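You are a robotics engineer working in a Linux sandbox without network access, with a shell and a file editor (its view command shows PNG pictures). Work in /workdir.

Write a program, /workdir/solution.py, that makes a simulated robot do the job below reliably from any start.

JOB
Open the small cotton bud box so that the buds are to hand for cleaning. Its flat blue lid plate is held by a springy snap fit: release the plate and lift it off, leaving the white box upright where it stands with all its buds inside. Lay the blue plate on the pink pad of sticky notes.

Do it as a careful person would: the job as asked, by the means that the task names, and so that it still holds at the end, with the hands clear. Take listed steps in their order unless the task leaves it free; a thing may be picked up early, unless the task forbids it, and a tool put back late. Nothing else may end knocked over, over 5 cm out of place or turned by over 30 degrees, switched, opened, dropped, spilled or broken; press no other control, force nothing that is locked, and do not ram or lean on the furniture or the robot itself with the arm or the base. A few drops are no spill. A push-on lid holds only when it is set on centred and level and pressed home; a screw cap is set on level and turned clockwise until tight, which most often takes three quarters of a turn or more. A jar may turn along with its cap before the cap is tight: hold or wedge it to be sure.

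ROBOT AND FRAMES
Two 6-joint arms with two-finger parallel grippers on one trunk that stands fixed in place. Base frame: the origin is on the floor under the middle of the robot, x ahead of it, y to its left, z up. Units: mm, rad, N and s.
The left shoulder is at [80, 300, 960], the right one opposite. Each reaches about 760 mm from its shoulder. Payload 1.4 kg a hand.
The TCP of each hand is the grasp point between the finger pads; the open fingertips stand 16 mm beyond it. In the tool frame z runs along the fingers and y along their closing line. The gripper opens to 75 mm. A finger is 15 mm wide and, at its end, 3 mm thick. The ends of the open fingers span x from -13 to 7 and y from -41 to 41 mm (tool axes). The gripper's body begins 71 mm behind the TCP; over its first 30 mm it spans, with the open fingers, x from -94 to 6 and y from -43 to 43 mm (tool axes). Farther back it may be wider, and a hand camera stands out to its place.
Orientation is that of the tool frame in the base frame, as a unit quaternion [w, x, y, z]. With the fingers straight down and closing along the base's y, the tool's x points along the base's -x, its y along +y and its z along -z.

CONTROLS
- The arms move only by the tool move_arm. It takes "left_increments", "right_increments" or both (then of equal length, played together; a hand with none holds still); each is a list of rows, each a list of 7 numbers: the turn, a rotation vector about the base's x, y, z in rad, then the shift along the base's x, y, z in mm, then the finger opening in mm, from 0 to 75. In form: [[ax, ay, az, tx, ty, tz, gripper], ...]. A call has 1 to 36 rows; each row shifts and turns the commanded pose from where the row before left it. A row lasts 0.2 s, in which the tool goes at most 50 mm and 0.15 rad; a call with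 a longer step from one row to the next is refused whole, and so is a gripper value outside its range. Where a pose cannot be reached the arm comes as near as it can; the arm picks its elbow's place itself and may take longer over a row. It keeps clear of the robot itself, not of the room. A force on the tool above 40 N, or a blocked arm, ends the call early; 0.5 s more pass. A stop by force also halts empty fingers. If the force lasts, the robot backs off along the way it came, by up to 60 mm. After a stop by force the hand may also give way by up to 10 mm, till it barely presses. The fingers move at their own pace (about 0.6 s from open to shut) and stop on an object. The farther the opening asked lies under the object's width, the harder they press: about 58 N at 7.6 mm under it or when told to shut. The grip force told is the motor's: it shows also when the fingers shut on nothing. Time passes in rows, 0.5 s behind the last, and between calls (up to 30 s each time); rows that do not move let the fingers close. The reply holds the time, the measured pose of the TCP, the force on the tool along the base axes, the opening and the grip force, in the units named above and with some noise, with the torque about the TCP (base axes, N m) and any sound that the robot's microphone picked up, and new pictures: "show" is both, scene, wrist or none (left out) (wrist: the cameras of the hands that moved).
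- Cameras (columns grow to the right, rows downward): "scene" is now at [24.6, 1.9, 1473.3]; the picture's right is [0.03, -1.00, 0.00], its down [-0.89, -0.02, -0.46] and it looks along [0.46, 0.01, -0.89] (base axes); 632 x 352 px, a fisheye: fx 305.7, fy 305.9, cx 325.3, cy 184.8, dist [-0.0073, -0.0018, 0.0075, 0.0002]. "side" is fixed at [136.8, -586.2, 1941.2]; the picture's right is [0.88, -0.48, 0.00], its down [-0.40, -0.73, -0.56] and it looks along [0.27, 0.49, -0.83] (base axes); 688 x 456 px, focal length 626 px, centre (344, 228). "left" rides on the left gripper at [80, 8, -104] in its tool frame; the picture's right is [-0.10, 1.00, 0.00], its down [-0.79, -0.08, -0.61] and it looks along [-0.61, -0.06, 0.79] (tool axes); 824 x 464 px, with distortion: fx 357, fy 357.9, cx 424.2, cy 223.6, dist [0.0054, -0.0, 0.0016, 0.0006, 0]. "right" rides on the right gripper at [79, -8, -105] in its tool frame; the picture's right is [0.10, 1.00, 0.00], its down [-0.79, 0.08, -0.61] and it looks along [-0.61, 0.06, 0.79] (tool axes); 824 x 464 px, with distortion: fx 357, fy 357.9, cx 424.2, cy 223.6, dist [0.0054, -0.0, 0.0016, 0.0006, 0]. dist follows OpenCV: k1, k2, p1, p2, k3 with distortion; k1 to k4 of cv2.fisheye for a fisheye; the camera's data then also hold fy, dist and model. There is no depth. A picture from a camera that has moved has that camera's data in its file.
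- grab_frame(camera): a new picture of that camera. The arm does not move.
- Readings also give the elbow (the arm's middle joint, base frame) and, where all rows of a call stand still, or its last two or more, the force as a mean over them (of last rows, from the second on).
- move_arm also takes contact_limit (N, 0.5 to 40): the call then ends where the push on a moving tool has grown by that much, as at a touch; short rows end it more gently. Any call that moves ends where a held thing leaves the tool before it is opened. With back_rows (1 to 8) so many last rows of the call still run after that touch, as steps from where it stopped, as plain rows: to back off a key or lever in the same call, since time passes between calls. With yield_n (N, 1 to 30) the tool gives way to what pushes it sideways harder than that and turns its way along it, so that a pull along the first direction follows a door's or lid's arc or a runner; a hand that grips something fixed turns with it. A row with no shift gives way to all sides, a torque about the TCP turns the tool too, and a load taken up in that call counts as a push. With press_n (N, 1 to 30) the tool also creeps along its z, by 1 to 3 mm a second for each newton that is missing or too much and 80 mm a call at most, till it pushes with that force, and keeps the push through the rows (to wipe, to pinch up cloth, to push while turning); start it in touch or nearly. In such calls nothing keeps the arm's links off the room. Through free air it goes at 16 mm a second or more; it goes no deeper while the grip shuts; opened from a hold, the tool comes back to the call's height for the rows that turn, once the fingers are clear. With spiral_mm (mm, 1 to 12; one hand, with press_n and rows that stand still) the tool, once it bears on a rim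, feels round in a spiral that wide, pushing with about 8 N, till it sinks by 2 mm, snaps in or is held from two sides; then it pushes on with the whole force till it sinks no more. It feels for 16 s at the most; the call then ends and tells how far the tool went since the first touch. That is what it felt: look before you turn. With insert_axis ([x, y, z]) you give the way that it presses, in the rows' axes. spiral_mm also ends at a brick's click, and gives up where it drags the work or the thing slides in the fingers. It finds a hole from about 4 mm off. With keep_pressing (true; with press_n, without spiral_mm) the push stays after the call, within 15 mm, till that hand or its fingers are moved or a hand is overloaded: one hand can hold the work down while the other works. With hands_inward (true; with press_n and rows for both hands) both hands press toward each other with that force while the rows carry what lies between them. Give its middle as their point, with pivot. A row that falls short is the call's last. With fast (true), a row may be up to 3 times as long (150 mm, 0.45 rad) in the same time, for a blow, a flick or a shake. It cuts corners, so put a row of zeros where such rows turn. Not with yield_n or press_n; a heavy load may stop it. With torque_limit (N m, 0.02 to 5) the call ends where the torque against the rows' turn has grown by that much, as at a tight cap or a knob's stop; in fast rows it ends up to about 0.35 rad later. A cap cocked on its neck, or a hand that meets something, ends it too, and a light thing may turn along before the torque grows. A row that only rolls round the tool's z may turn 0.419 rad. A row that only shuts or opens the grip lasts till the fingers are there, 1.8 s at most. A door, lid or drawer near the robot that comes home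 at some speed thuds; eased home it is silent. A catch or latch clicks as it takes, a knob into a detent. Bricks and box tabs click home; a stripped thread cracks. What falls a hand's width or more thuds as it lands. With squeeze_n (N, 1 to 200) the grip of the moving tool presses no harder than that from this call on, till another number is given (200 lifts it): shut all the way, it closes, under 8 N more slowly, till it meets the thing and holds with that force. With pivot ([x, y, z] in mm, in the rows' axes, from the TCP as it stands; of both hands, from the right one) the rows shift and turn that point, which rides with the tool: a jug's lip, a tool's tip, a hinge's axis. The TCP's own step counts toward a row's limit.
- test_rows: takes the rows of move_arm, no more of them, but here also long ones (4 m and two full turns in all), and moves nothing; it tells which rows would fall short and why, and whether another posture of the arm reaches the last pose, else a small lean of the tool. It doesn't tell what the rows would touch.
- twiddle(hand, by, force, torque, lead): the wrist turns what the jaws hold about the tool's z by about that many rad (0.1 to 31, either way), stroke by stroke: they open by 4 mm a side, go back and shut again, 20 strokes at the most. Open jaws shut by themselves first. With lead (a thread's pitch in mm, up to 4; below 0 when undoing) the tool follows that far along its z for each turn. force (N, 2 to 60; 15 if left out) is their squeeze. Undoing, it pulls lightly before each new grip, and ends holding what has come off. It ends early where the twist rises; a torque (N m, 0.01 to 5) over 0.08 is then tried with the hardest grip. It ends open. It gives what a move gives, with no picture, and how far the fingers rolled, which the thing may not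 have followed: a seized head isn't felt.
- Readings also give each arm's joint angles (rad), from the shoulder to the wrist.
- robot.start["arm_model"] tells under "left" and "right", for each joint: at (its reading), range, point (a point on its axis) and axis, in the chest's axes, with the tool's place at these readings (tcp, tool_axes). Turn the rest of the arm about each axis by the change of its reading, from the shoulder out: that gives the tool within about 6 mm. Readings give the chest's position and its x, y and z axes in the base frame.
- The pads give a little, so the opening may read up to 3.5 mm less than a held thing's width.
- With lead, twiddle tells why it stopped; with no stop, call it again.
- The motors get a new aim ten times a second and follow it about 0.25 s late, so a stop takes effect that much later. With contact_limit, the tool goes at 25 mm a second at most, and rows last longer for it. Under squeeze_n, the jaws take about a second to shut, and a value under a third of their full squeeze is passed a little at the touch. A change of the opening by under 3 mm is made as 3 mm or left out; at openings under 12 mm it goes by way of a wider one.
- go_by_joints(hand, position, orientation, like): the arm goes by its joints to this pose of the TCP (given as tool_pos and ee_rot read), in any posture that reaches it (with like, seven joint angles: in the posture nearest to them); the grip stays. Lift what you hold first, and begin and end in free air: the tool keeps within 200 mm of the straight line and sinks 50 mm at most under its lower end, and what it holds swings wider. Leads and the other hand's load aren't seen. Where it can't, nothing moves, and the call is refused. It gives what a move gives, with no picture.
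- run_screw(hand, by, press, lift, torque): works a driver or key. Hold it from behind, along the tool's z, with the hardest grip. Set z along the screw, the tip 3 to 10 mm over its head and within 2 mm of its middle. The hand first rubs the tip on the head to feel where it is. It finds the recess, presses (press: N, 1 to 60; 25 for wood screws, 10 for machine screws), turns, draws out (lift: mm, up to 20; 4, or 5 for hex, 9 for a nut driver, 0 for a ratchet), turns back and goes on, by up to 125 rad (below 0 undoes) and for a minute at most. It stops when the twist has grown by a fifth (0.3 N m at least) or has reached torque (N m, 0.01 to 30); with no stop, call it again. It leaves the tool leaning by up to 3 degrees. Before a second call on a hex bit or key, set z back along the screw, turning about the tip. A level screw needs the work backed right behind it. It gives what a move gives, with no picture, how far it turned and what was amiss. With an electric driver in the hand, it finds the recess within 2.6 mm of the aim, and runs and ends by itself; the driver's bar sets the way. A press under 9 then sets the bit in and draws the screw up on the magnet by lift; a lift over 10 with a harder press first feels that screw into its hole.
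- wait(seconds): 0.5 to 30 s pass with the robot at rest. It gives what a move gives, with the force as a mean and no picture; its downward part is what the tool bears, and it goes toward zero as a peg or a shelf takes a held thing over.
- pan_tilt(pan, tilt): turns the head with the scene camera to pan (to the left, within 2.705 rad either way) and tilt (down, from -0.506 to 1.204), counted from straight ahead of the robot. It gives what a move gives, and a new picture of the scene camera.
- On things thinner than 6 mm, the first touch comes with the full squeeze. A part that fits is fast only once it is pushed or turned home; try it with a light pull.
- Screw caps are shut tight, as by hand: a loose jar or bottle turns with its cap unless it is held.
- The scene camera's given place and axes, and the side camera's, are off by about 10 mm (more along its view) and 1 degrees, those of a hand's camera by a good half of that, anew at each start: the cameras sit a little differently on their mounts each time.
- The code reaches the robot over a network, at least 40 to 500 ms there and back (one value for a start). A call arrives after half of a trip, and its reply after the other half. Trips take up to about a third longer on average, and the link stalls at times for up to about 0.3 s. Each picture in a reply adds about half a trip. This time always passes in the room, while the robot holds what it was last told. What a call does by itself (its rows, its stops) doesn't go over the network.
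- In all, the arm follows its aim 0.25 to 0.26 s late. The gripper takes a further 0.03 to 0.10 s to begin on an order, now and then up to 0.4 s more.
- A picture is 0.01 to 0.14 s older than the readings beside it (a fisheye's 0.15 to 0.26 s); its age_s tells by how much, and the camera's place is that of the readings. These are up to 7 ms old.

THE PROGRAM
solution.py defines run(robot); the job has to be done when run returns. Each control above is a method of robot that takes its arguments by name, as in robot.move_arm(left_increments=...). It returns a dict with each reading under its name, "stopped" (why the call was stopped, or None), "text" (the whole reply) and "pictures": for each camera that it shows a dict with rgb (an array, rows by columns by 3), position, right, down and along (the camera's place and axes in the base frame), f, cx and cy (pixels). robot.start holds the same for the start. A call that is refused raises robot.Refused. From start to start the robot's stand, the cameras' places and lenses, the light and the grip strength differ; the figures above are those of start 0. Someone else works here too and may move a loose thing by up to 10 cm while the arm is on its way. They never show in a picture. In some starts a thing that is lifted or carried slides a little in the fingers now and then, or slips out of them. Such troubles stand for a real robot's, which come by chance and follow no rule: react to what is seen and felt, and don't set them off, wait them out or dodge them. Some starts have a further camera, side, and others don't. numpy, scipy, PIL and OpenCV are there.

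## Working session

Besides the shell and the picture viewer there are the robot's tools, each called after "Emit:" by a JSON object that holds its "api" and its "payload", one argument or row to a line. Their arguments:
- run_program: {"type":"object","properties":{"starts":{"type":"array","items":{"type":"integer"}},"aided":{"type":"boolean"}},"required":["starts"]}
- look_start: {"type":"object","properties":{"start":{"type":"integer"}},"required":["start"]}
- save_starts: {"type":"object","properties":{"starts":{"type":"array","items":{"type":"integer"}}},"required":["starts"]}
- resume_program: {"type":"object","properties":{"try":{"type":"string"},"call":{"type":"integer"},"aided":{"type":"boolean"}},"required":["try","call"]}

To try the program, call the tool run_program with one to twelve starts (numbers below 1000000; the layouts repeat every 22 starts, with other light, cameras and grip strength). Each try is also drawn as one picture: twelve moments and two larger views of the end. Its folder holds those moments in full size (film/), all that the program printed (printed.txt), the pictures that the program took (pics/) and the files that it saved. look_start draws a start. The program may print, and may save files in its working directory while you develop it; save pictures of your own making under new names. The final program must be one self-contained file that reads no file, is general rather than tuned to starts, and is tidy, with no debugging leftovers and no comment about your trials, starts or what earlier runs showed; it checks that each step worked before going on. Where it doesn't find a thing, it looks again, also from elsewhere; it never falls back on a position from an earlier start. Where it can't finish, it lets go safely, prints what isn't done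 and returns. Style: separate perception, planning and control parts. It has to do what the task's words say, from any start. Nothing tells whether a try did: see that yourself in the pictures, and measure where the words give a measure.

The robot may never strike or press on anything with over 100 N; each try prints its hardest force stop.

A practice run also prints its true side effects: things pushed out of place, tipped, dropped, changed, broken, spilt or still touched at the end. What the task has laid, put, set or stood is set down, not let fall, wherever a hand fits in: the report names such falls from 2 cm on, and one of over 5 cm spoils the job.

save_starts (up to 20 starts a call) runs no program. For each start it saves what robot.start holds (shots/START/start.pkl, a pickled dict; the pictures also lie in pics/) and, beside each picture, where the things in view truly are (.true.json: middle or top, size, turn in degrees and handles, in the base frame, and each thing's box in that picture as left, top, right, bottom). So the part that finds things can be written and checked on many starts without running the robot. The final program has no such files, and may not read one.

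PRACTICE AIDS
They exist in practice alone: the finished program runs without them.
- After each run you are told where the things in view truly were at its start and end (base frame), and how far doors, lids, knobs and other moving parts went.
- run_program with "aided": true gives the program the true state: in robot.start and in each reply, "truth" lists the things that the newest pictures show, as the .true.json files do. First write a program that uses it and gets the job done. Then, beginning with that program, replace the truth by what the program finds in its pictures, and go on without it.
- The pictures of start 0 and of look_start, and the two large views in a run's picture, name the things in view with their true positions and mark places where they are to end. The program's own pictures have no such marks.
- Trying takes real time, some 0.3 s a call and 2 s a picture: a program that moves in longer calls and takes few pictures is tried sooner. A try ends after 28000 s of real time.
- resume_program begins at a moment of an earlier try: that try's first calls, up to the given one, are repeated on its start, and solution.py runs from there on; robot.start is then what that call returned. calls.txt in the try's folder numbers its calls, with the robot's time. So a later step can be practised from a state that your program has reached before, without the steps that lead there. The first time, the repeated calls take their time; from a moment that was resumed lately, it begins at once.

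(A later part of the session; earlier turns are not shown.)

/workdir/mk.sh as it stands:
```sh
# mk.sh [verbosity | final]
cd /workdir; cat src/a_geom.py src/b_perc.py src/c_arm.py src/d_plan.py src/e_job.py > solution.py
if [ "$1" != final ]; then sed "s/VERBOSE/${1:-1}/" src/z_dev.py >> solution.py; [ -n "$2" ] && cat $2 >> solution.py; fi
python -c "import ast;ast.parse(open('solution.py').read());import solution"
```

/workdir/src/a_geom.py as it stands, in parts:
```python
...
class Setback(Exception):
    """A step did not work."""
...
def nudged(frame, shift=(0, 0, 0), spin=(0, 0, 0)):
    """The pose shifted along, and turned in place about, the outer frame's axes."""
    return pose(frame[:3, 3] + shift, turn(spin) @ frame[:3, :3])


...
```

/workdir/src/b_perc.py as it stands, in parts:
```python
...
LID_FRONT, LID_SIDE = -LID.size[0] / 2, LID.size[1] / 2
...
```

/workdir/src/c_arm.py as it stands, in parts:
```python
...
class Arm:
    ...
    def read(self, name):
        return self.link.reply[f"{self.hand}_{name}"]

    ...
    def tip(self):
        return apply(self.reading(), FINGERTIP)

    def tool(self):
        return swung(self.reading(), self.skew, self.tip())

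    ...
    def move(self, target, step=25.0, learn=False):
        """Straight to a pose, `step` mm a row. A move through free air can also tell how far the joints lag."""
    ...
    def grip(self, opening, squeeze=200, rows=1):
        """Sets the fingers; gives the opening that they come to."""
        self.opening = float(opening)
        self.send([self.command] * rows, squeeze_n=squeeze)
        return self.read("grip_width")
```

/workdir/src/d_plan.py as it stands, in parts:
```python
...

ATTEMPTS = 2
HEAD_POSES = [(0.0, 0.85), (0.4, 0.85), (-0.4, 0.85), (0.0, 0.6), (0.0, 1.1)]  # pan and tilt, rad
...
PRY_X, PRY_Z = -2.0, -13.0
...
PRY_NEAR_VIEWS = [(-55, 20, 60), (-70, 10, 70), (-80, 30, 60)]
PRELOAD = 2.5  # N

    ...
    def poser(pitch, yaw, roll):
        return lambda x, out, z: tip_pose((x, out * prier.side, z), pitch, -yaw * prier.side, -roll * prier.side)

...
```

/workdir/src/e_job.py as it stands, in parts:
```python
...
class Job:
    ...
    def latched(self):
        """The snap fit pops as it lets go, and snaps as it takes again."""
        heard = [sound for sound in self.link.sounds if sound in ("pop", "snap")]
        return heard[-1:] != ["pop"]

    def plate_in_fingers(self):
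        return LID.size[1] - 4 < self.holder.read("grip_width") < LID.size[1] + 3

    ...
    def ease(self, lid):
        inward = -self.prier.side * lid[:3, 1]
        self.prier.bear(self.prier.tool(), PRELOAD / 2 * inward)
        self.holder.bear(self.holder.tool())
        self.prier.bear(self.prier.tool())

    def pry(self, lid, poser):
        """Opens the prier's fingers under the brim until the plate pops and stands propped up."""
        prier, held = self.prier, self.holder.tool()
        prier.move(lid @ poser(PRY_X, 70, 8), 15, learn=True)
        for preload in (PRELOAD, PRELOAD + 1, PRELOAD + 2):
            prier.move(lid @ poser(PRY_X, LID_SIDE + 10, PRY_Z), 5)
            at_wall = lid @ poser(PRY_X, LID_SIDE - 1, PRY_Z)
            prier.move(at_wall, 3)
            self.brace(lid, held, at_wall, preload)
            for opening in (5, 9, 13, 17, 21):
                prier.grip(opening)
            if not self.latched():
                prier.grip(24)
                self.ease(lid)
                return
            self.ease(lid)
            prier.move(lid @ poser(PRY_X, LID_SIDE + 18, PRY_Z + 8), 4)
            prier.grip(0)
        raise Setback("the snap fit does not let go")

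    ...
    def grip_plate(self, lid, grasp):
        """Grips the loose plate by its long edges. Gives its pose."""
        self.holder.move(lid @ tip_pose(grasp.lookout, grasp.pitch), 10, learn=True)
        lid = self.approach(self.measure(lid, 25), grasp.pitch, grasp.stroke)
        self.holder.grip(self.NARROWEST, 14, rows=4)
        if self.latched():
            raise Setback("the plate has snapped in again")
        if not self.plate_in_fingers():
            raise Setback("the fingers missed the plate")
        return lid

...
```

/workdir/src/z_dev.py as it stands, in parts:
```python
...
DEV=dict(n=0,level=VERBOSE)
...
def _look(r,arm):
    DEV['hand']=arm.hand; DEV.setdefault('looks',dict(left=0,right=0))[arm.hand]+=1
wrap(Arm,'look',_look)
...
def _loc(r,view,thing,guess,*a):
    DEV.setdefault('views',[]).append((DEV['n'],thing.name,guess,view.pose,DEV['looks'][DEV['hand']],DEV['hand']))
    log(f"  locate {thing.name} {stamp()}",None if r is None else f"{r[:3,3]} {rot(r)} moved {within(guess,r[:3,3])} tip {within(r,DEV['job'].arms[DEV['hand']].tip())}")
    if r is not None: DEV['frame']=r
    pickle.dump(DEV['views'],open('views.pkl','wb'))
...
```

```bash
cd /workdir && python - <<'E'
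s=open('src/z_dev.py').read()
s=s.replace("DEV['hand']=arm.hand; DEV.setdefault","DEV['hand']=arm.hand; DEV['arm']=arm; DEV.setdefault")
s=s.replace("DEV['job'].arms[DEV['hand']].tip()","DEV['arm'].tip()")
open('src/z_dev.py','w').write(s)
E
sh mk.sh 1 && cat lg.sh && ls runs | tail -8
```

```text
# lg.sh run_dir [grep pattern]
grep -E "${2:-.}" runs/$1/log.txt | sed -E 's/ \| pad \[5[38]0, [27]0, 805\] y0 t0//; s/tub \[[67][38]0, [27]0, 853\] y0 t0 \| //; s/ +/ /g; s/\[ /[/g'
029_start4
029_start5
030_start10
030_start3
030_start5
030_start6
030_start7
030_start8
```

Emit:
{"api": "run_program", "payload": {
  "starts": [3],
  "aided": true
}}

```text
start 3: the program ran to its end; ended at 170 s after 115 calls; force stops 0; side effects: none; picture: runs/031_start3/film.png
truly, at the start (base frame, mm): cotton bud box middle [680.0, 70.0, 921.0], turned 0.0 degrees; black USB plug middle [543.0, 243.0, 804.0], turned -59.0 degrees; black USB lead middle [568.0, 411.0, 802.0]; sticky notes middle [530.0, 70.0, 805.0], turned 0.0 degrees; second white USB plug middle [644.0, 489.0, 804.0], turned -23.0 degrees; inspection lamp switch middle [530.0, 590.0, 822.0], turned to 0.0 degrees (shut 0.0, open 14.0); white USB lead middle [524.0, 605.0, 809.0]; toner tub lid middle [680.0, 70.0, 907.0], turned 0.0 degrees; cotton bud box lid middle [680.0, 70.0, 932.0], turned 0.0 degrees; beige toner tub middle [680.0, 70.0, 853.0], turned 0.0 degrees; inspection lamp middle [600.0, 623.0, 955.0], turned 20.0 degrees; second black USB plug middle [786.0, 334.0, 804.0], turned -42.0 degrees; dark grey laptop middle [564.0, 280.0, 521.0], turned -90.0 degrees; black laptop lid middle [568.0, 242.0, 510.0], turned to -0.0 degrees (shut 0.0, open 135.0); black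 laptop middle [568.0, 242.0, 497.0], turned -91.0 degrees
truly, at the end (base frame, mm): cotton bud box middle [679.0, 87.0, 921.0], turned 8.0 degrees; cotton bud middle [679.0, 106.0, 916.0], turned 6.0 degrees; cotton bud middle [676.0, 99.0, 916.0], turned 2.0 degrees; cotton bud middle [679.0, 87.0, 916.0], turned 3.0 degrees; cotton bud middle [681.0, 79.0, 916.0], turned 5.0 degrees; cotton bud middle [681.0, 70.0, 916.0], turned 4.0 degrees; toner tub lid middle [680.0, 71.0, 907.0], turned 0.0 degrees; cotton bud middle [681.0, 62.0, 916.0], turned 6.0 degrees; black USB plug middle [543.0, 243.0, 804.0], turned -59.0 degrees; cotton bud box lid middle [533.0, 73.0, 812.0], turned 0.0 degrees; beige toner tub middle [680.0, 71.0, 853.0], turned 0.0 degrees; sticky notes middle [532.0, 69.0, 805.0], turned 0.0 degrees; black USB lead middle [568.0, 411.0, 802.0]; second black USB plug middle [786.0, 334.0, 804.0], turned -42.0 degrees; pen pot middle [860.0, 250.0, 849.0], turned 0.0 degrees; second white USB plug middle [644.0, 489.0, 804.0], turned -23.0 degrees
truly, parts that move: inspection lamp switch turns from 0 (shut) to 14 (open) degrees: 0 at the start, 0 to 0 on the way, 0 at the end; black laptop lid turns from 0 (shut) to 135 (open) degrees: -0 at the start, -0 to -0 on the way, -0 at the end; dark grey laptop lid turns from 0 (shut) to 135 (open) degrees: 92 at the start, 92 to 92 on the way, 92 at the end
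Setback: the fingers missed the plate.
Done: the box is open and its plate lies on the pad.
```

```bash
cd /workdir && sh lg.sh 031_start3 | cut -c1-190
```

```text
 shift [-2.7 8.1 2.8]
 shift [-4.1 0.3 11.5]
== raise_arms #6 t10 
== withdraw #6 t10 
 grip left 75.0 -> 74.9 g0.1 #7 t11 tip [572.1 226.5 1064.5] 
== withdraw #7 t11 
 spot blue plate [665.7 86.3 930.6] [0. 0. 0.4]
 spot pink pad [545.3 92.9 777.4] [0. 0. 0.7]
 grip left 75.0 -> 74.9 g0.0 #14 t19 tip [572.3 226. 1064. ] 
 grip right 0 -> 0.0 g38.3 #15 t20 tip [572.6 -227.1 1063. ] 
 locate blue plate #17 t24 [681.7 72.5 929.7] [1.7 2.2 2.5] moved [15.9 -13.9 -0.8] tip [-134.9 7.9 78.7]
 -> [684.9 70.2 934.9] skew right [-1.6 -2.2 0. ]
 pry angles [2. 54. 78.]
 locate blue plate #19 t26 [684.7 62.5 933.9] [-0.6 -0.7 2.2] moved [-0.5 -7.7 -1. ] tip [-52.1 -15.7 59.8]
 -> [684. 63.1 933.4] skew right [-1. -1.5 0. ]
 pry angles [2. 54. 78.]
== sight_with_prier #20 t29 
 locate blue plate #22 t32 [684.3 69.9 938. ] [-5.8 -0.5 4. ] moved [0.5 6.7 4.6] tip [-180.6 -8.5 73.3]
 -> [683.4 77.2 937.6] skew left [5.7 0.7 0. ]
 locate blue plate #24 t34 [685.2 73.3 939.5] [-0.6 0.1 3.3] moved [1.6 -4. 1.9] tip [-115.7 1.4 50. ]
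 -> [685.3 73.8 939.7] skew left [6.3 0.6 0. ]
 edge #26 t37 moved [-6.6 -5.8 1.5] roll -1.7 tip [-66.1 5.6 2.1] [9. 0.5 1.9]
 edge #29 t41 moved [1.3 2.4 0.2] roll -2.1 tip [-53.4 -2.7 -20.5] [8.8 0.1 0.4]
 edge #32 t46 moved [0.1 0.2 0.5] roll -2.2 tip [-50.4 -0.6 -21.8] [9. -0. 0.]
 slide [7.9 0.4 -2.7] -> [638.6 65.9 919.9]
 edge #34 t48 moved [0.1 0.1 -0.3] roll -2.6 tip [-41.9 -1.1 -21.6] [8.5 -0. 0.1]
 heard: pop
 grip left 58.0 -> 65.7 g13.7 #35 t50 tip [639.3 66.1 919.7] 
 grip left 55.0 -> 65.4 g52.6 #36 t52 tip [639.3 66. 919.8] 
== grip_walls #36 t52 box [681, 69, 921] y1 t0 | lid [681, 70, 931] y0 t0
 bear right tip [685.7 32.1 921.5] cmd [-5.5 7. 0.2] [0.2 -0.4 1.2] 
 bear left tip [638.2 64.4 918.2] cmd [-15.7 -8.1 -41.1] [4.2 6.3 -3.3] 
 bear right tip [683.9 32.6 918.7] cmd [-8.4 13.1 3.5] [0.4 -0.5 2. ] 
== brace #43 t63 box [682, 73, 921] y2 t0 | lid [682, 73, 931] y0 t0
 grip right 5 -> 6.1 g0.1 #45 t65 tip [683.9 33.4 925.9] 
 grip right 9 -> 9.9 g0.0 #46 t66 tip [684.2 33.2 924.8] 
 grip right 13 -> 12.9 g0.0 #47 t68 tip [683.3 34.7 926.6] 
 grip right 17 -> 16.7 g0.1 #48 t69 tip [683.2 34.8 928.8] 
 grip right 21 -> 20.5 g0.0 #49 t70 tip [683. 35.1 930.6] 
 grip right 24 -> 23.6 g0.1 #50 t71 tip [682.6 35.4 932. ] 
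 bear right tip [682.9 35.1 933. ] cmd [-4.7 7.5 0.1] [-0. 0.2 1.1] 
 bear left tip [639.2 67.4 920.3] cmd [-0.2 -1.7 -0.7] [-0.2 0.1 -0.5] 
 bear right tip [683.9 34. 933.4] cmd [-0.8 1.7 0.3] [0. -0.3 0.1] 
== ease #53 t76 box [682, 74, 921] y2 t0 | lid [680, 74, 947] y-1 t20
== pry #54 t76 box [682, 74, 921] y2 t0 | lid [680, 74, 947] y-1 t20
 grip left 75.0 -> 74.9 g0.1 #56 t78 tip [639.3 67.6 920.4] 
== release #57 t80 tub [680, 71, 853] y0 t0 | box [681, 77, 921] y1 t0 | lid [683, 75, 939] y7 t13
 edge #60 t83 moved [7. 1.5 8.6] roll -13.2 tip [-72.9 -5.2 16.3] [15.8 2.9 11.1]
 edge #63 t88 moved [-0.4 -0.1 1.1] roll -12.4 tip [-41.5 0.3 3.9] [16. -0.3 -1. ]
 slide [11.7 -1.8 -11.2] -> [659. 68.6 951.3]
 grip left 58.0 -> 57.0 g0.1 #65 t93 tip [660.8 69.3 950.1] 
 !! take_from_box: the fingers missed the plate
== withdraw #68 t101 
 grip left 75.0 -> 74.9 g0.0 #69 t102 tip [660.9 68.6 950.4] 
== withdraw #72 t108 
 spot blue plate [679.3 90.9 928. ] [0. 0. 6.1]
 grip left 75.0 -> 74.9 g0.0 #76 t113 tip [573.1 227. 1072.6] 
 locate blue plate #78 t115 [688.3 83.8 941.6] [0.8 -0.2 12.3] moved [8.1 -8. 13.6] tip [-186.7 29.6 64.9]
 locate blue plate #80 t118 [689. 78.6 944.2] [0.1 -0.8 11.9] moved [-0.4 -5.3 2.7] tip [-111. 2.4 58. ]
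 edge #82 t121 moved [-2. -2.4 0.5] roll -0.7 tip [-63.6 0.5 27.7] [15.9 -0.3 0.1]
 edge #85 t125 moved [-0.2 -0.6 0.1] roll -1.2 tip [-41.9 -0.3 5.9] [15.9 0.1 0.4]
 slide [11.9 2.2 -13.3] -> [659. 69.7 936.9]
 grip left 58.0 -> 67.6 g8.8 #87 t130 tip [659.9 69.3 938.1] 
 edge #89 t132 moved [0.6 -0. 0.3] roll -0.5 tip [-28.8 0.1 -6.6] [15.7 -0.1 -0.2]
 underside True 0.17
== withdraw #90 t134 
== take_from_box #91 t137 tub [680, 71, 853] y0 t0 | box [679, 87, 921] y8 t0 | lid [550, 53, 961] y10 t9
 locate pink pad #94 t140 [533.9 72.2 811.9] [0.1 2.1 2.7] moved [-11.6 -20.6 34.5] tip [-70.4 25.2 41.5]
 -> [535.5 72.1 814.5] skew left [6.2 -1.4 0.1]
 locate pink pad #96 t142 [533. 71.7 817.9] [1. -2. 4.3] moved [-2.5 -0.3 3.4] tip [-73.6 5.5 79.4]
 -> [530.3 70.3 815.3] skew left [5.2 0.6 0. ]
== find_pad #96 t142 tub [680, 71, 853] y0 t0 | box [679, 87, 921] y8 t0 | lid [481, 75, 878] y-3 t36
 padfront True 0.30 0.30 0.31 0.30 0.29 0.29 0.30 0.30 0.30 0.31
 grip left 58.0 -> 67.6 g8.5 #101 t148 tip [511.2 67.7 855.6] 
 grip left 75.0 -> 74.9 g0.1 #105 t156 tip [502. 66.3 819.7] 
== lay #106 t158 tub [680, 71, 853] y0 t0 | box [679, 87, 921] y8 t0 | lid [533, 73, 812] y0 t0 | pad [532, 69, 805] y0 t0
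 locate blue plate #109 t160 [535.3 73.2 818.7] [0.1 0.1 4.5] moved [5.2 2.5 -1.1] tip [-85.8 -1.8 74.4]
 padfront True -0.26 0.26 0.28 0.31 0.28 0.11 0.08 0.08 0.05 0.02
== check #110 t160 tub [680, 71, 853] y0 t0 | box [679, 87, 921] y8 t0 | lid [533, 73, 812] y0 t0 | pad [532, 69, 805] y0 t0
== withdraw #111 t160 
 grip left 75.0 -> 74.9 g0.0 #112 t162 tip [450.1 64.4 893.5] 
== withdraw #115 t169 
```

View /workdir/runs/031_start3/film.png

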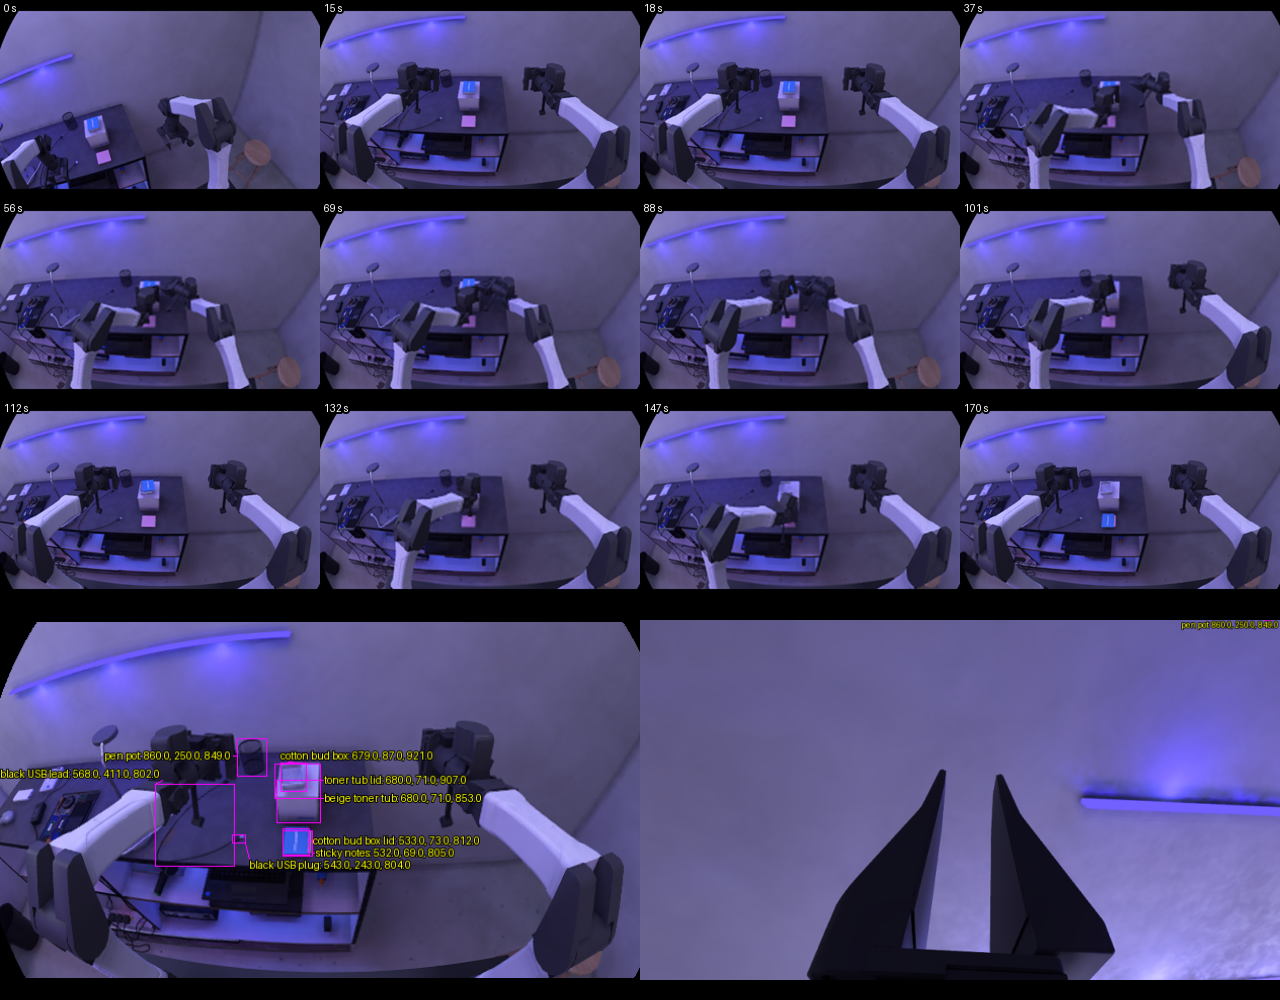

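```bash
cd /workdir && cat t16.py && python t16.py 031_start3:56:90 && ls runs/031_start3/film runs/031_start3/pics | head -80
```

```text
from t13 import *
def views(run,lo=0,hi=9999,kind=None):
    out=[]
    for n,k,guess,cp,i,hand in pickle.load(open(f'runs/{run}/views.pkl','rb')):
        if lo<=n<=hi and (kind is None or kind in k):
            p=sorted(glob.glob(f'runs/{run}/pics/*{hand}.png'))[i]
            v=View(load(p)); v.pose=cp; v.eye=cp[:3,3]; out.append((n,k,p,v,guess))
    return out
def tile(v,guess=None,size=None,box=(0,464,150,700),scale=0.8,title=''):
    im=np.uint8(255*(v.rgb[...,::-1]/255)**0.7).copy()
    if guess is not None: cv2.polylines(im,[np.int32(v.project(apply(guess,block_corners(size)[:4])))],True,(0,255,255),1)
    im=cv2.resize(im[::-1,::-1][box[0]:box[1],box[2]:box[3]],None,fx=scale,fy=scale,interpolation=cv2.INTER_AREA)
    cv2.putText(im,title,(4,14),0,0.5,(255,255,255)); return im
def sheet(ims,cols=4):
    ims=ims+[0*ims[0]]*(-len(ims)%cols); cv2.imwrite('m0.png',np.vstack([np.hstack(ims[i:i+cols]) for i in range(0,len(ims),cols)]))
if __name__=='__main__':
    ims=[]
    for a in sys.argv[1:]:
        run,lo,hi=a.split(':')
        for n,k,p,v,g in views(run,int(lo),int(hi)): ims.append(tile(v,g,PAD.size if 'pad' in k else LID.size,scale=0.65,title=f'{run} #{n}'))
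    sheet(ims)
runs/031_start3/film:
00_0s.png
01_15s.png
02_18s.png
03_37s.png
04_56s.png
05_69s.png
06_88s.png
07_101s.png
08_112s.png
09_132s.png
10_147s.png
11_170s.png

runs/031_start3/pics:
000_left.json
000_left.png
000_right.json
000_right.png
000_scene.json
000_scene.png
000_side.json
000_side.png
003_left.json
003_left.png
007_right.json
007_right.png
009_scene.json
009_scene.png
011_scene.json
011_scene.png
012_scene.json
012_scene.png
014_scene.json
014_scene.png
019_right.json
019_right.png
021_right.json
021_right.png
025_left.json
025_left.png
027_left.json
027_left.png
030_left.json
030_left.png
033_left.json
033_left.png
037_left.json
037_left.png
039_left.json
039_left.png
043_side.json
043_side.png
052_side.json
052_side.png
064_side.json
064_side.png
065_side.json
065_side.png
069_side.json
069_side.png
071_left.json
071_left.png
075_left.json
075_left.png
088_scene.json
088_scene.png
090_scene.json
090_scene.png
093_left.json
093_left.png
096_left.json
096_left.png
098_left.json
098_left.png
102_left.json
102_left.png
107_left.json
107_left.png
110_side.json
```

View /workdir/m0.png

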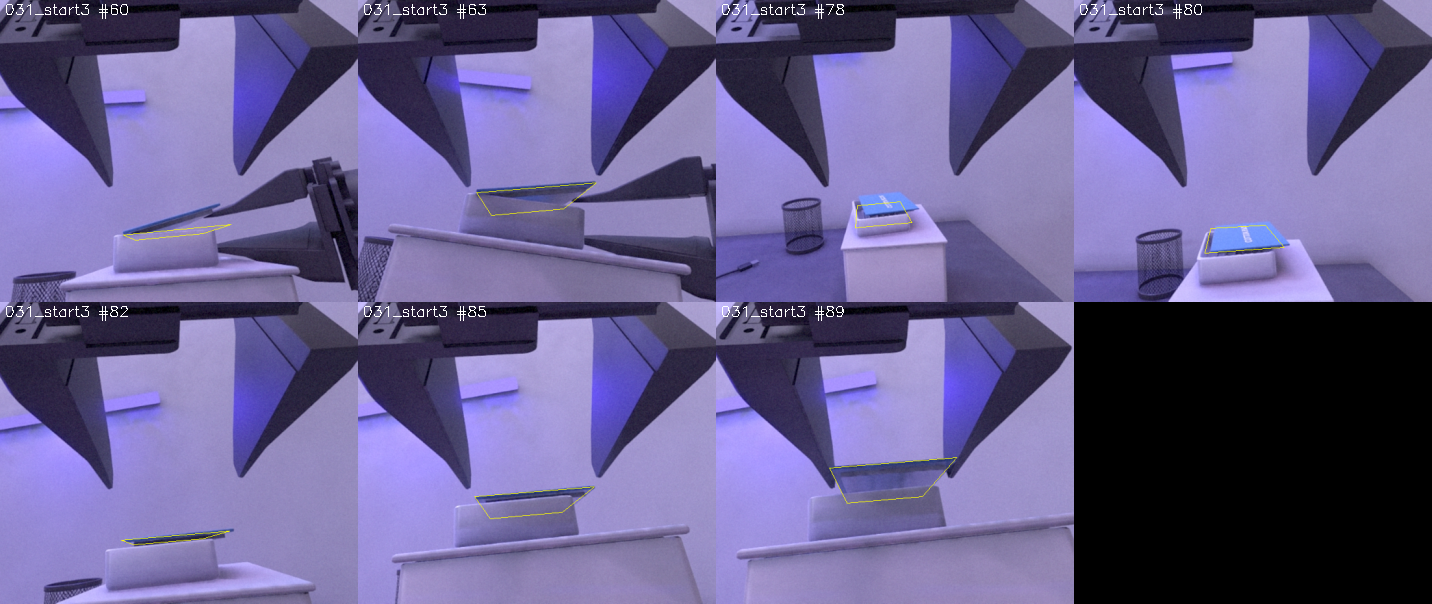

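```bash
cd /workdir && sed -n 52,72p runs/031_start3/calls.txt | cut -c1-260; ls old; ls src
```

```text
52 74.3 s move_arm
53 75.9 s move_arm
54 76.2 s grab_frame
55 76.6 s grab_frame
56 78.0 s move_arm
57 80.1 s move_arm
58 80.4 s grab_frame
59 82.6 s move_arm
60 82.8 s grab_frame
61 85.0 s move_arm
62 87.6 s move_arm
63 87.9 s grab_frame
64 90.4 s move_arm
65 93.3 s move_arm
66 95.5 s move_arm
67 97.1 s move_arm
68 101.1 s move_arm
69 102.3 s move_arm
70 104.5 s move_arm
71 105.9 s move_arm
72 108.5 s move_arm
a_geom.py
b_perc.py
c_arm.py
src_028
z_dev.py
a_geom.py
b_perc.py
c_arm.py
d_plan.py
e_job.py
z_dev.py
```

```bash
cd /workdir && cat > solution.py <<'E'
def run(robot):
    def tr():
        r=robot.grab_frame(camera='side'); t=r.get('truth') or []
        if isinstance(t,dict): t=t.get('things',[])
        print([(x['name'][-3:],x['centre'],x.get('yaw'),x.get('tilt')) for x in t if x['name'] in('cotton bud box','cotton bud box lid')])
    tr()
    for k in range(4):
        r=robot.move_arm(left_increments=[[0,0,0,11.7/8,-1.8/8,-11.2/8,75]]*2,show='wrist'); print(r['left_tool_pos']); tr()
    robot.grab_frame(camera='right')
    r=robot.move_arm(left_increments=[[0,0,0,0,0,0,58]]*4,squeeze_n=14,show='wrist'); print(r['left_grip_width']); tr()
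    robot.grab_frame(camera='right')
E
```

```text
(no output)
```

Emit:
{"api": "resume_program", "payload": {
  "try": "031_start3",
  "call": 63,
  "aided": true
}}

```text
start 3: the program ran to its end; ended at 99 s after 13 calls; force stops 0; side effects: cotton bud box/cap is still touched; toner box/cap is still touched; picture: runs/032_start3/film.png
truly, at the start (base frame, mm): cotton bud box middle [680.0, 70.0, 921.0], turned 0.0 degrees; black USB plug middle [543.0, 243.0, 804.0], turned -59.0 degrees; black USB lead middle [568.0, 411.0, 802.0]; sticky notes middle [530.0, 70.0, 805.0], turned 0.0 degrees; second white USB plug middle [644.0, 489.0, 804.0], turned -23.0 degrees; inspection lamp switch middle [530.0, 590.0, 822.0], turned to 0.0 degrees (shut 0.0, open 14.0); white USB lead middle [524.0, 605.0, 809.0]; toner tub lid middle [680.0, 70.0, 907.0], turned 0.0 degrees; cotton bud box lid middle [680.0, 70.0, 932.0], turned 0.0 degrees; beige toner tub middle [680.0, 70.0, 853.0], turned 0.0 degrees; inspection lamp middle [600.0, 623.0, 955.0], turned 20.0 degrees; second black USB plug middle [786.0, 334.0, 804.0], turned -42.0 degrees; dark grey laptop middle [564.0, 280.0, 521.0], turned -90.0 degrees; black laptop lid middle [568.0, 242.0, 510.0], turned to -0.0 degrees (shut 0.0, open 135.0); black laptop middle [568.0, 242.0, 497.0], turned -91.0 degrees
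truly, at the end (base frame, mm): cotton bud box middle [682.0, 81.0, 921.0], turned 3.0 degrees; cotton bud box lid middle [692.0, 74.0, 944.0], turned 3.0 degrees; toner tub lid middle [680.0, 71.0, 907.0], turned 0.0 degrees; beige toner tub middle [680.0, 71.0, 853.0], turned 0.0 degrees; sticky notes middle [530.0, 70.0, 805.0], turned 0.0 degrees; black USB plug middle [543.0, 243.0, 804.0], turned -59.0 degrees; pen pot middle [860.0, 250.0, 849.0], turned 0.0 degrees; second black USB plug middle [786.0, 334.0, 804.0], turned -42.0 degrees; black USB lead middle [568.0, 411.0, 802.0]; glue gun middle [632.0, -29.0, 505.0], turned 0.0 degrees; second white USB plug middle [644.0, 489.0, 804.0], turned -23.0 degrees
truly, parts that move: inspection lamp switch turns from 0 (shut) to 14 (open) degrees: 0 at the start, 0 to 0 on the way, 0 at the end; black laptop lid turns from 0 (shut) to 135 (open) degrees: -0 at the start, -0 to -0 on the way, -0 at the end
[('box', [681.0, 77.0, 921.0], 1.0, 0), ('lid', [683.0, 75.0, 939.0], 7.0, 13)]
[633.8, 73.1, 960.5]
[('box', [681.0, 77.0, 921.0], 1.0, 0), ('lid', [683.0, 75.0, 939.0], 7.0, 13)]
[636.5, 72.7, 959.5]
[('box', [681.0, 77.0, 921.0], 1.0, 0), ('lid', [683.0, 75.0, 939.0], 6.0, 13)]
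[640.8, 71.2, 960.0]
[('box', [681.0, 77.0, 921.0], 1.0, 0), ('lid', [683.0, 75.0, 939.0], 6.0, 13)]
[644.5, 69.8, 959.9]
[('box', [681.0, 77.0, 921.0], 1.0, 0), ('lid', [684.0, 75.0, 939.0], 7.0, 13)]
57.0
[('box', [682.0, 81.0, 921.0], 3.0, 0), ('lid', [692.0, 74.0, 944.0], 3.0, 14)]
```

```bash
cd /workdir && ls runs/032_start3/pics | grep png | tail -16; cat mont.py | head -30
```

```text
078_left.png
079_side.png
080_left.png
081_side.png
082_left.png
083_side.png
084_left.png
086_side.png
087_left.png
088_side.png
089_right.png
090_left.png
092_side.png
093_right.png
import sys, cv2, numpy as np
# mont.py out cols [flags r=rot180, gN gamma] files...
out=sys.argv[1]; cols=int(sys.argv[2]); fl=sys.argv[3]; fs=sys.argv[4:]
ims=[]
for f in fs:
    i=cv2.imread(f)
    if 'r' in fl and ('left' in f or 'right' in f): i=i[::-1,::-1].copy()
    if 'g' in fl: i=(255*(i/255.)**0.6).astype(np.uint8)
    i=cv2.resize(i,(824,464),interpolation=cv2.INTER_CUBIC) if i.shape[:2]!=(464,824) else i
    cv2.putText(i,f.split('/')[-1],(5,15),0,0.5,(0,255,255),1)
    ims.append(i)
while len(ims)%cols: ims.append(np.zeros_like(ims[0]))
m=np.vstack([np.hstack(ims[r:r+cols]) for r in range(0,len(ims),cols)])
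if 'h' in fl: m=cv2.resize(m,None,fx=0.6,fy=0.6,interpolation=cv2.INTER_AREA)
cv2.imwrite(out,m)
```

```bash
cd /workdir/runs/032_start3/pics && python ../../../mont.py /workdir/m0.png 3 rgh 080_left.png 082_left.png 084_left.png 087_left.png 089_right.png 090_left.png
```

```text
(no output)
```

View /workdir/m0.png

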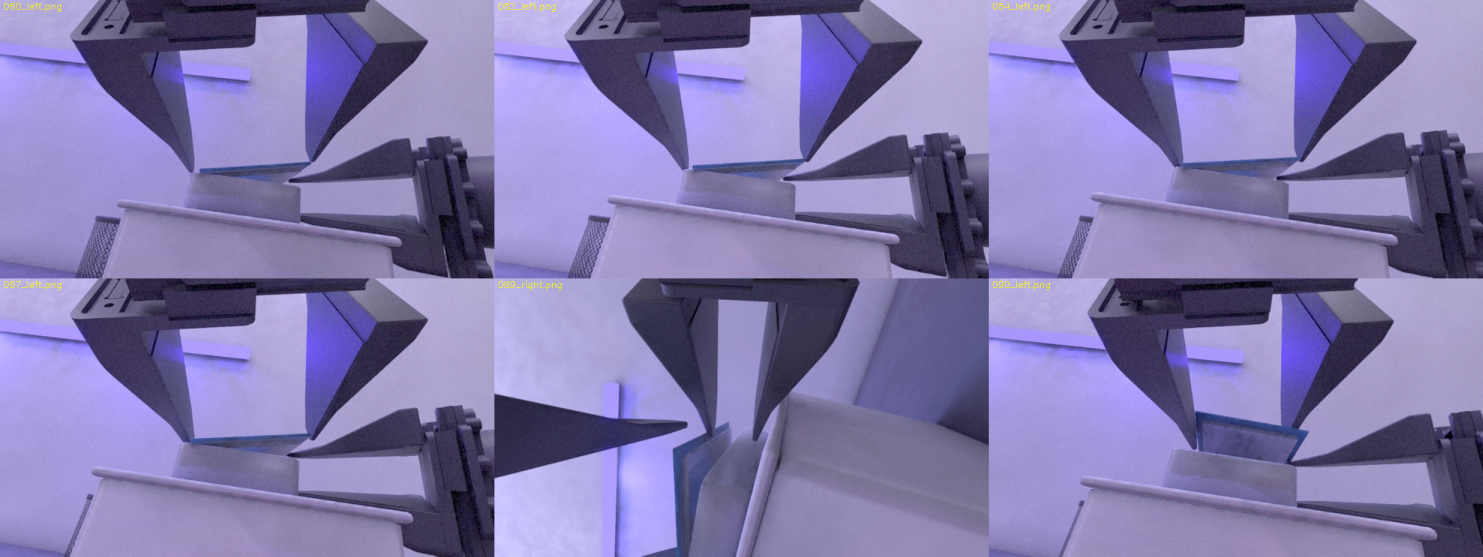

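```bash
cd /workdir && for r in runs/02[6-9]_start*; do echo "$r"; sh lg.sh ${r#runs/} 'heard|grip right [0-9]+ ->|== (pry|release)|== take_from_box|!!' | grep -v 'grip right 0' | sed -E 's/ g[0-9.]+ #[0-9]+ t[0-9]+ tip.*//; s/ grip right ([0-9]+) -> .*/\1/' | tr '\n' ' ' | sed 's/==/\n  ==/g' | cut -c1-150; echo; done 2>/dev/null | head -90
```

```text
runs/026_start0
 !! sight_with_prier: the right hand's camera does not find the blue plate  !! release: the right hand's camera does not find the blue plate 

runs/027_start0
5 9 13 17 21 5 9 13  heard: pop 17 21 25 
  == pry #125 t95 tub [680, 71, 853] y0 t0 | box [682, 76, 922] y3 t2 | lid [681, 76, 934] y2 t2 
  == release #131 t101 tub [680, 71, 853] y0 t0 | box [682, 76, 921] y3 t0 | lid [682, 76, 933] y2 t0 
  == take_from_box #171 t139 tub [680, 71, 853] y0 t0 | box [682, 77, 921] y3 t0 | lid [542, 77, 967] y2 t12 

runs/028_start0
 heard: pop 5 9 13 
  == pry #73 t68 tub [681, 70, 853] y0 t0 | box [682, 74, 921] y0 t0 | lid [683, 73, 937] y-2 t7 
  == release #77 t71 tub [681, 70, 853] y0 t0 | box [682, 74, 921] y0 t0 | lid [682, 74, 933] y0 t0 
  == take_from_box #98 t99 box [683, 74, 921] y0 t0 | lid [542, 76, 962] y0 t7 

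runs/028_start1
 !! grip_walls: the plate's front edge is not where it was  !! release: the plate's front edge is not where it was 

runs/028_start2
 !! grip_walls: the plate's front edge is not where it was  !! release: the plate's front edge is not where it was 

runs/029_start0
5 9  heard: pop 13 17 21 
  == pry #61 t59 box [681, 71, 921] y1 t1 | lid [681, 73, 938] y1 t8 
  == release #65 t62 box [681, 72, 921] y1 t0 | lid [680, 73, 937] y1 t9 
  == take_from_box #84 t91 box [681, 72, 921] y2 t0 | lid [539, 77, 956] y1 t16  !! check: the plate does not lie on the pad 

runs/029_start1
5  heard: pop 9 13 17 
  == pry #62 t62 tub [729, 20, 853] y0 t0 | box [730, 23, 921] y0 t1 | lid [735, 24, 937] y1 t6 
  == release #66 t65 tub [729, 20, 853] y0 t0 | box [730, 23, 921] y0 t0 | lid [735, 24, 937] y1 t7 
  == take_from_box #85 t94 tub [729, 20, 853] y0 t0 | box [730, 24, 921] y0 t0 | lid [598, 20, 957] y1 t7 

runs/029_start2
5 9 13  heard: pop 17 21 25 
  == pry #63 t66 box [681, 20, 921] y2 t1 | lid [681, 21, 939] y1 t12 
  == release #67 t70 box [680, 20, 921] y2 t0 | lid [681, 22, 939] y1 t13 
  == take_from_box #83 t97 box [682, 20, 921] y1 t0 | lid [541, 27, 970] y0 t8  !! check: the plate does not lie on the pad  !! find_pad: the left han

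runs/029_start3
 heard: pop  heard: snap 
  == release #46 t59 tub [679, 71, 853] y0 t0 | box [680, 70, 921] y0 t0 | lid [681, 71, 931] y-1 t0  !! take_from_box: the plate has snapped in again
  == release #101 t132 tub [679, 72, 853] y0 t0 | box [682, 72, 921] y1 t0 | lid [682, 72, 931] y0 t0  !! take_from_box: the plate has snapped in agai

runs/029_start4
5 9 13  heard: pop 17 21 25 
  == pry #66 t69 box [732, 18, 921] y0 t1 | lid [732, 19, 938] y1 t11 
  == release #70 t72 box [732, 18, 921] y0 t0 | lid [732, 19, 938] y1 t12  !! take_from_box: the fingers cannot be centred on the plate 
  == take_from_box #126 t147 box [731, 19, 921] y0 t0 | lid [593, 31, 961] y1 t8 

runs/029_start5
 heard: pop  heard: snap 
  == release #46 t56 box [680, 20, 921] y0 t0 | lid [681, 19, 931] y0 t0  !! take_from_box: the plate has snapped in again 5 9 13  heard: pop 17 21 25
  == pry #124 t152 box [683, 19, 922] y-2 t1 | lid [683, 21, 940] y-2 t13 
  == release #128 t156 box [683, 19, 921] y-2 t0 | lid [683, 21, 939] y-2 t14 
  == take_from_box #147 t189 box [685, 19, 921] y0 t0 | lid [542, 32, 963] y-1 t8 
```

```bash
cd /workdir && python - <<'E'
s=open('src/e_job.py').read()
old=s[s.index("            for opening in (5, 9, 13, 17, 21):"):s.index("            self.ease(lid)\n            prier.move(lid @ poser(PRY_X, LID_SIDE + 18")]
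new='''            for opening, prop in PRY_STEPS:
                prier.grip(opening)
                if not self.latched():
                    prier.grip(prop)
                    self.ease(lid)
                    return
'''
s=s.replace(old,new)
s=s.replace('''        if not self.plate_in_fingers():
            raise Setback("the fingers missed the plate")''','''        if not self.plate_in_fingers():
            self.holder.move(nudged(self.holder.tool(), (-8, 0, 8)), 3)
            raise Setback("the fingers missed the plate")''')
open('src/e_job.py','w').write(s)
s=open('src/d_plan.py').read()
s=s.replace("PRELOAD = 2.5  # N","PRY_STEPS = [(5, 16), (9, 17), (13, 20), (17, 23), (21, 25)]  # an opening, and the one that props a plate freed by then\nPRELOAD = 2.5  # N")
s=s.replace("ATTEMPTS = 2","ATTEMPTS = 4")
open('src/d_plan.py','w').write(s)
E
sh mk.sh 1
```

```text
(no output)
```

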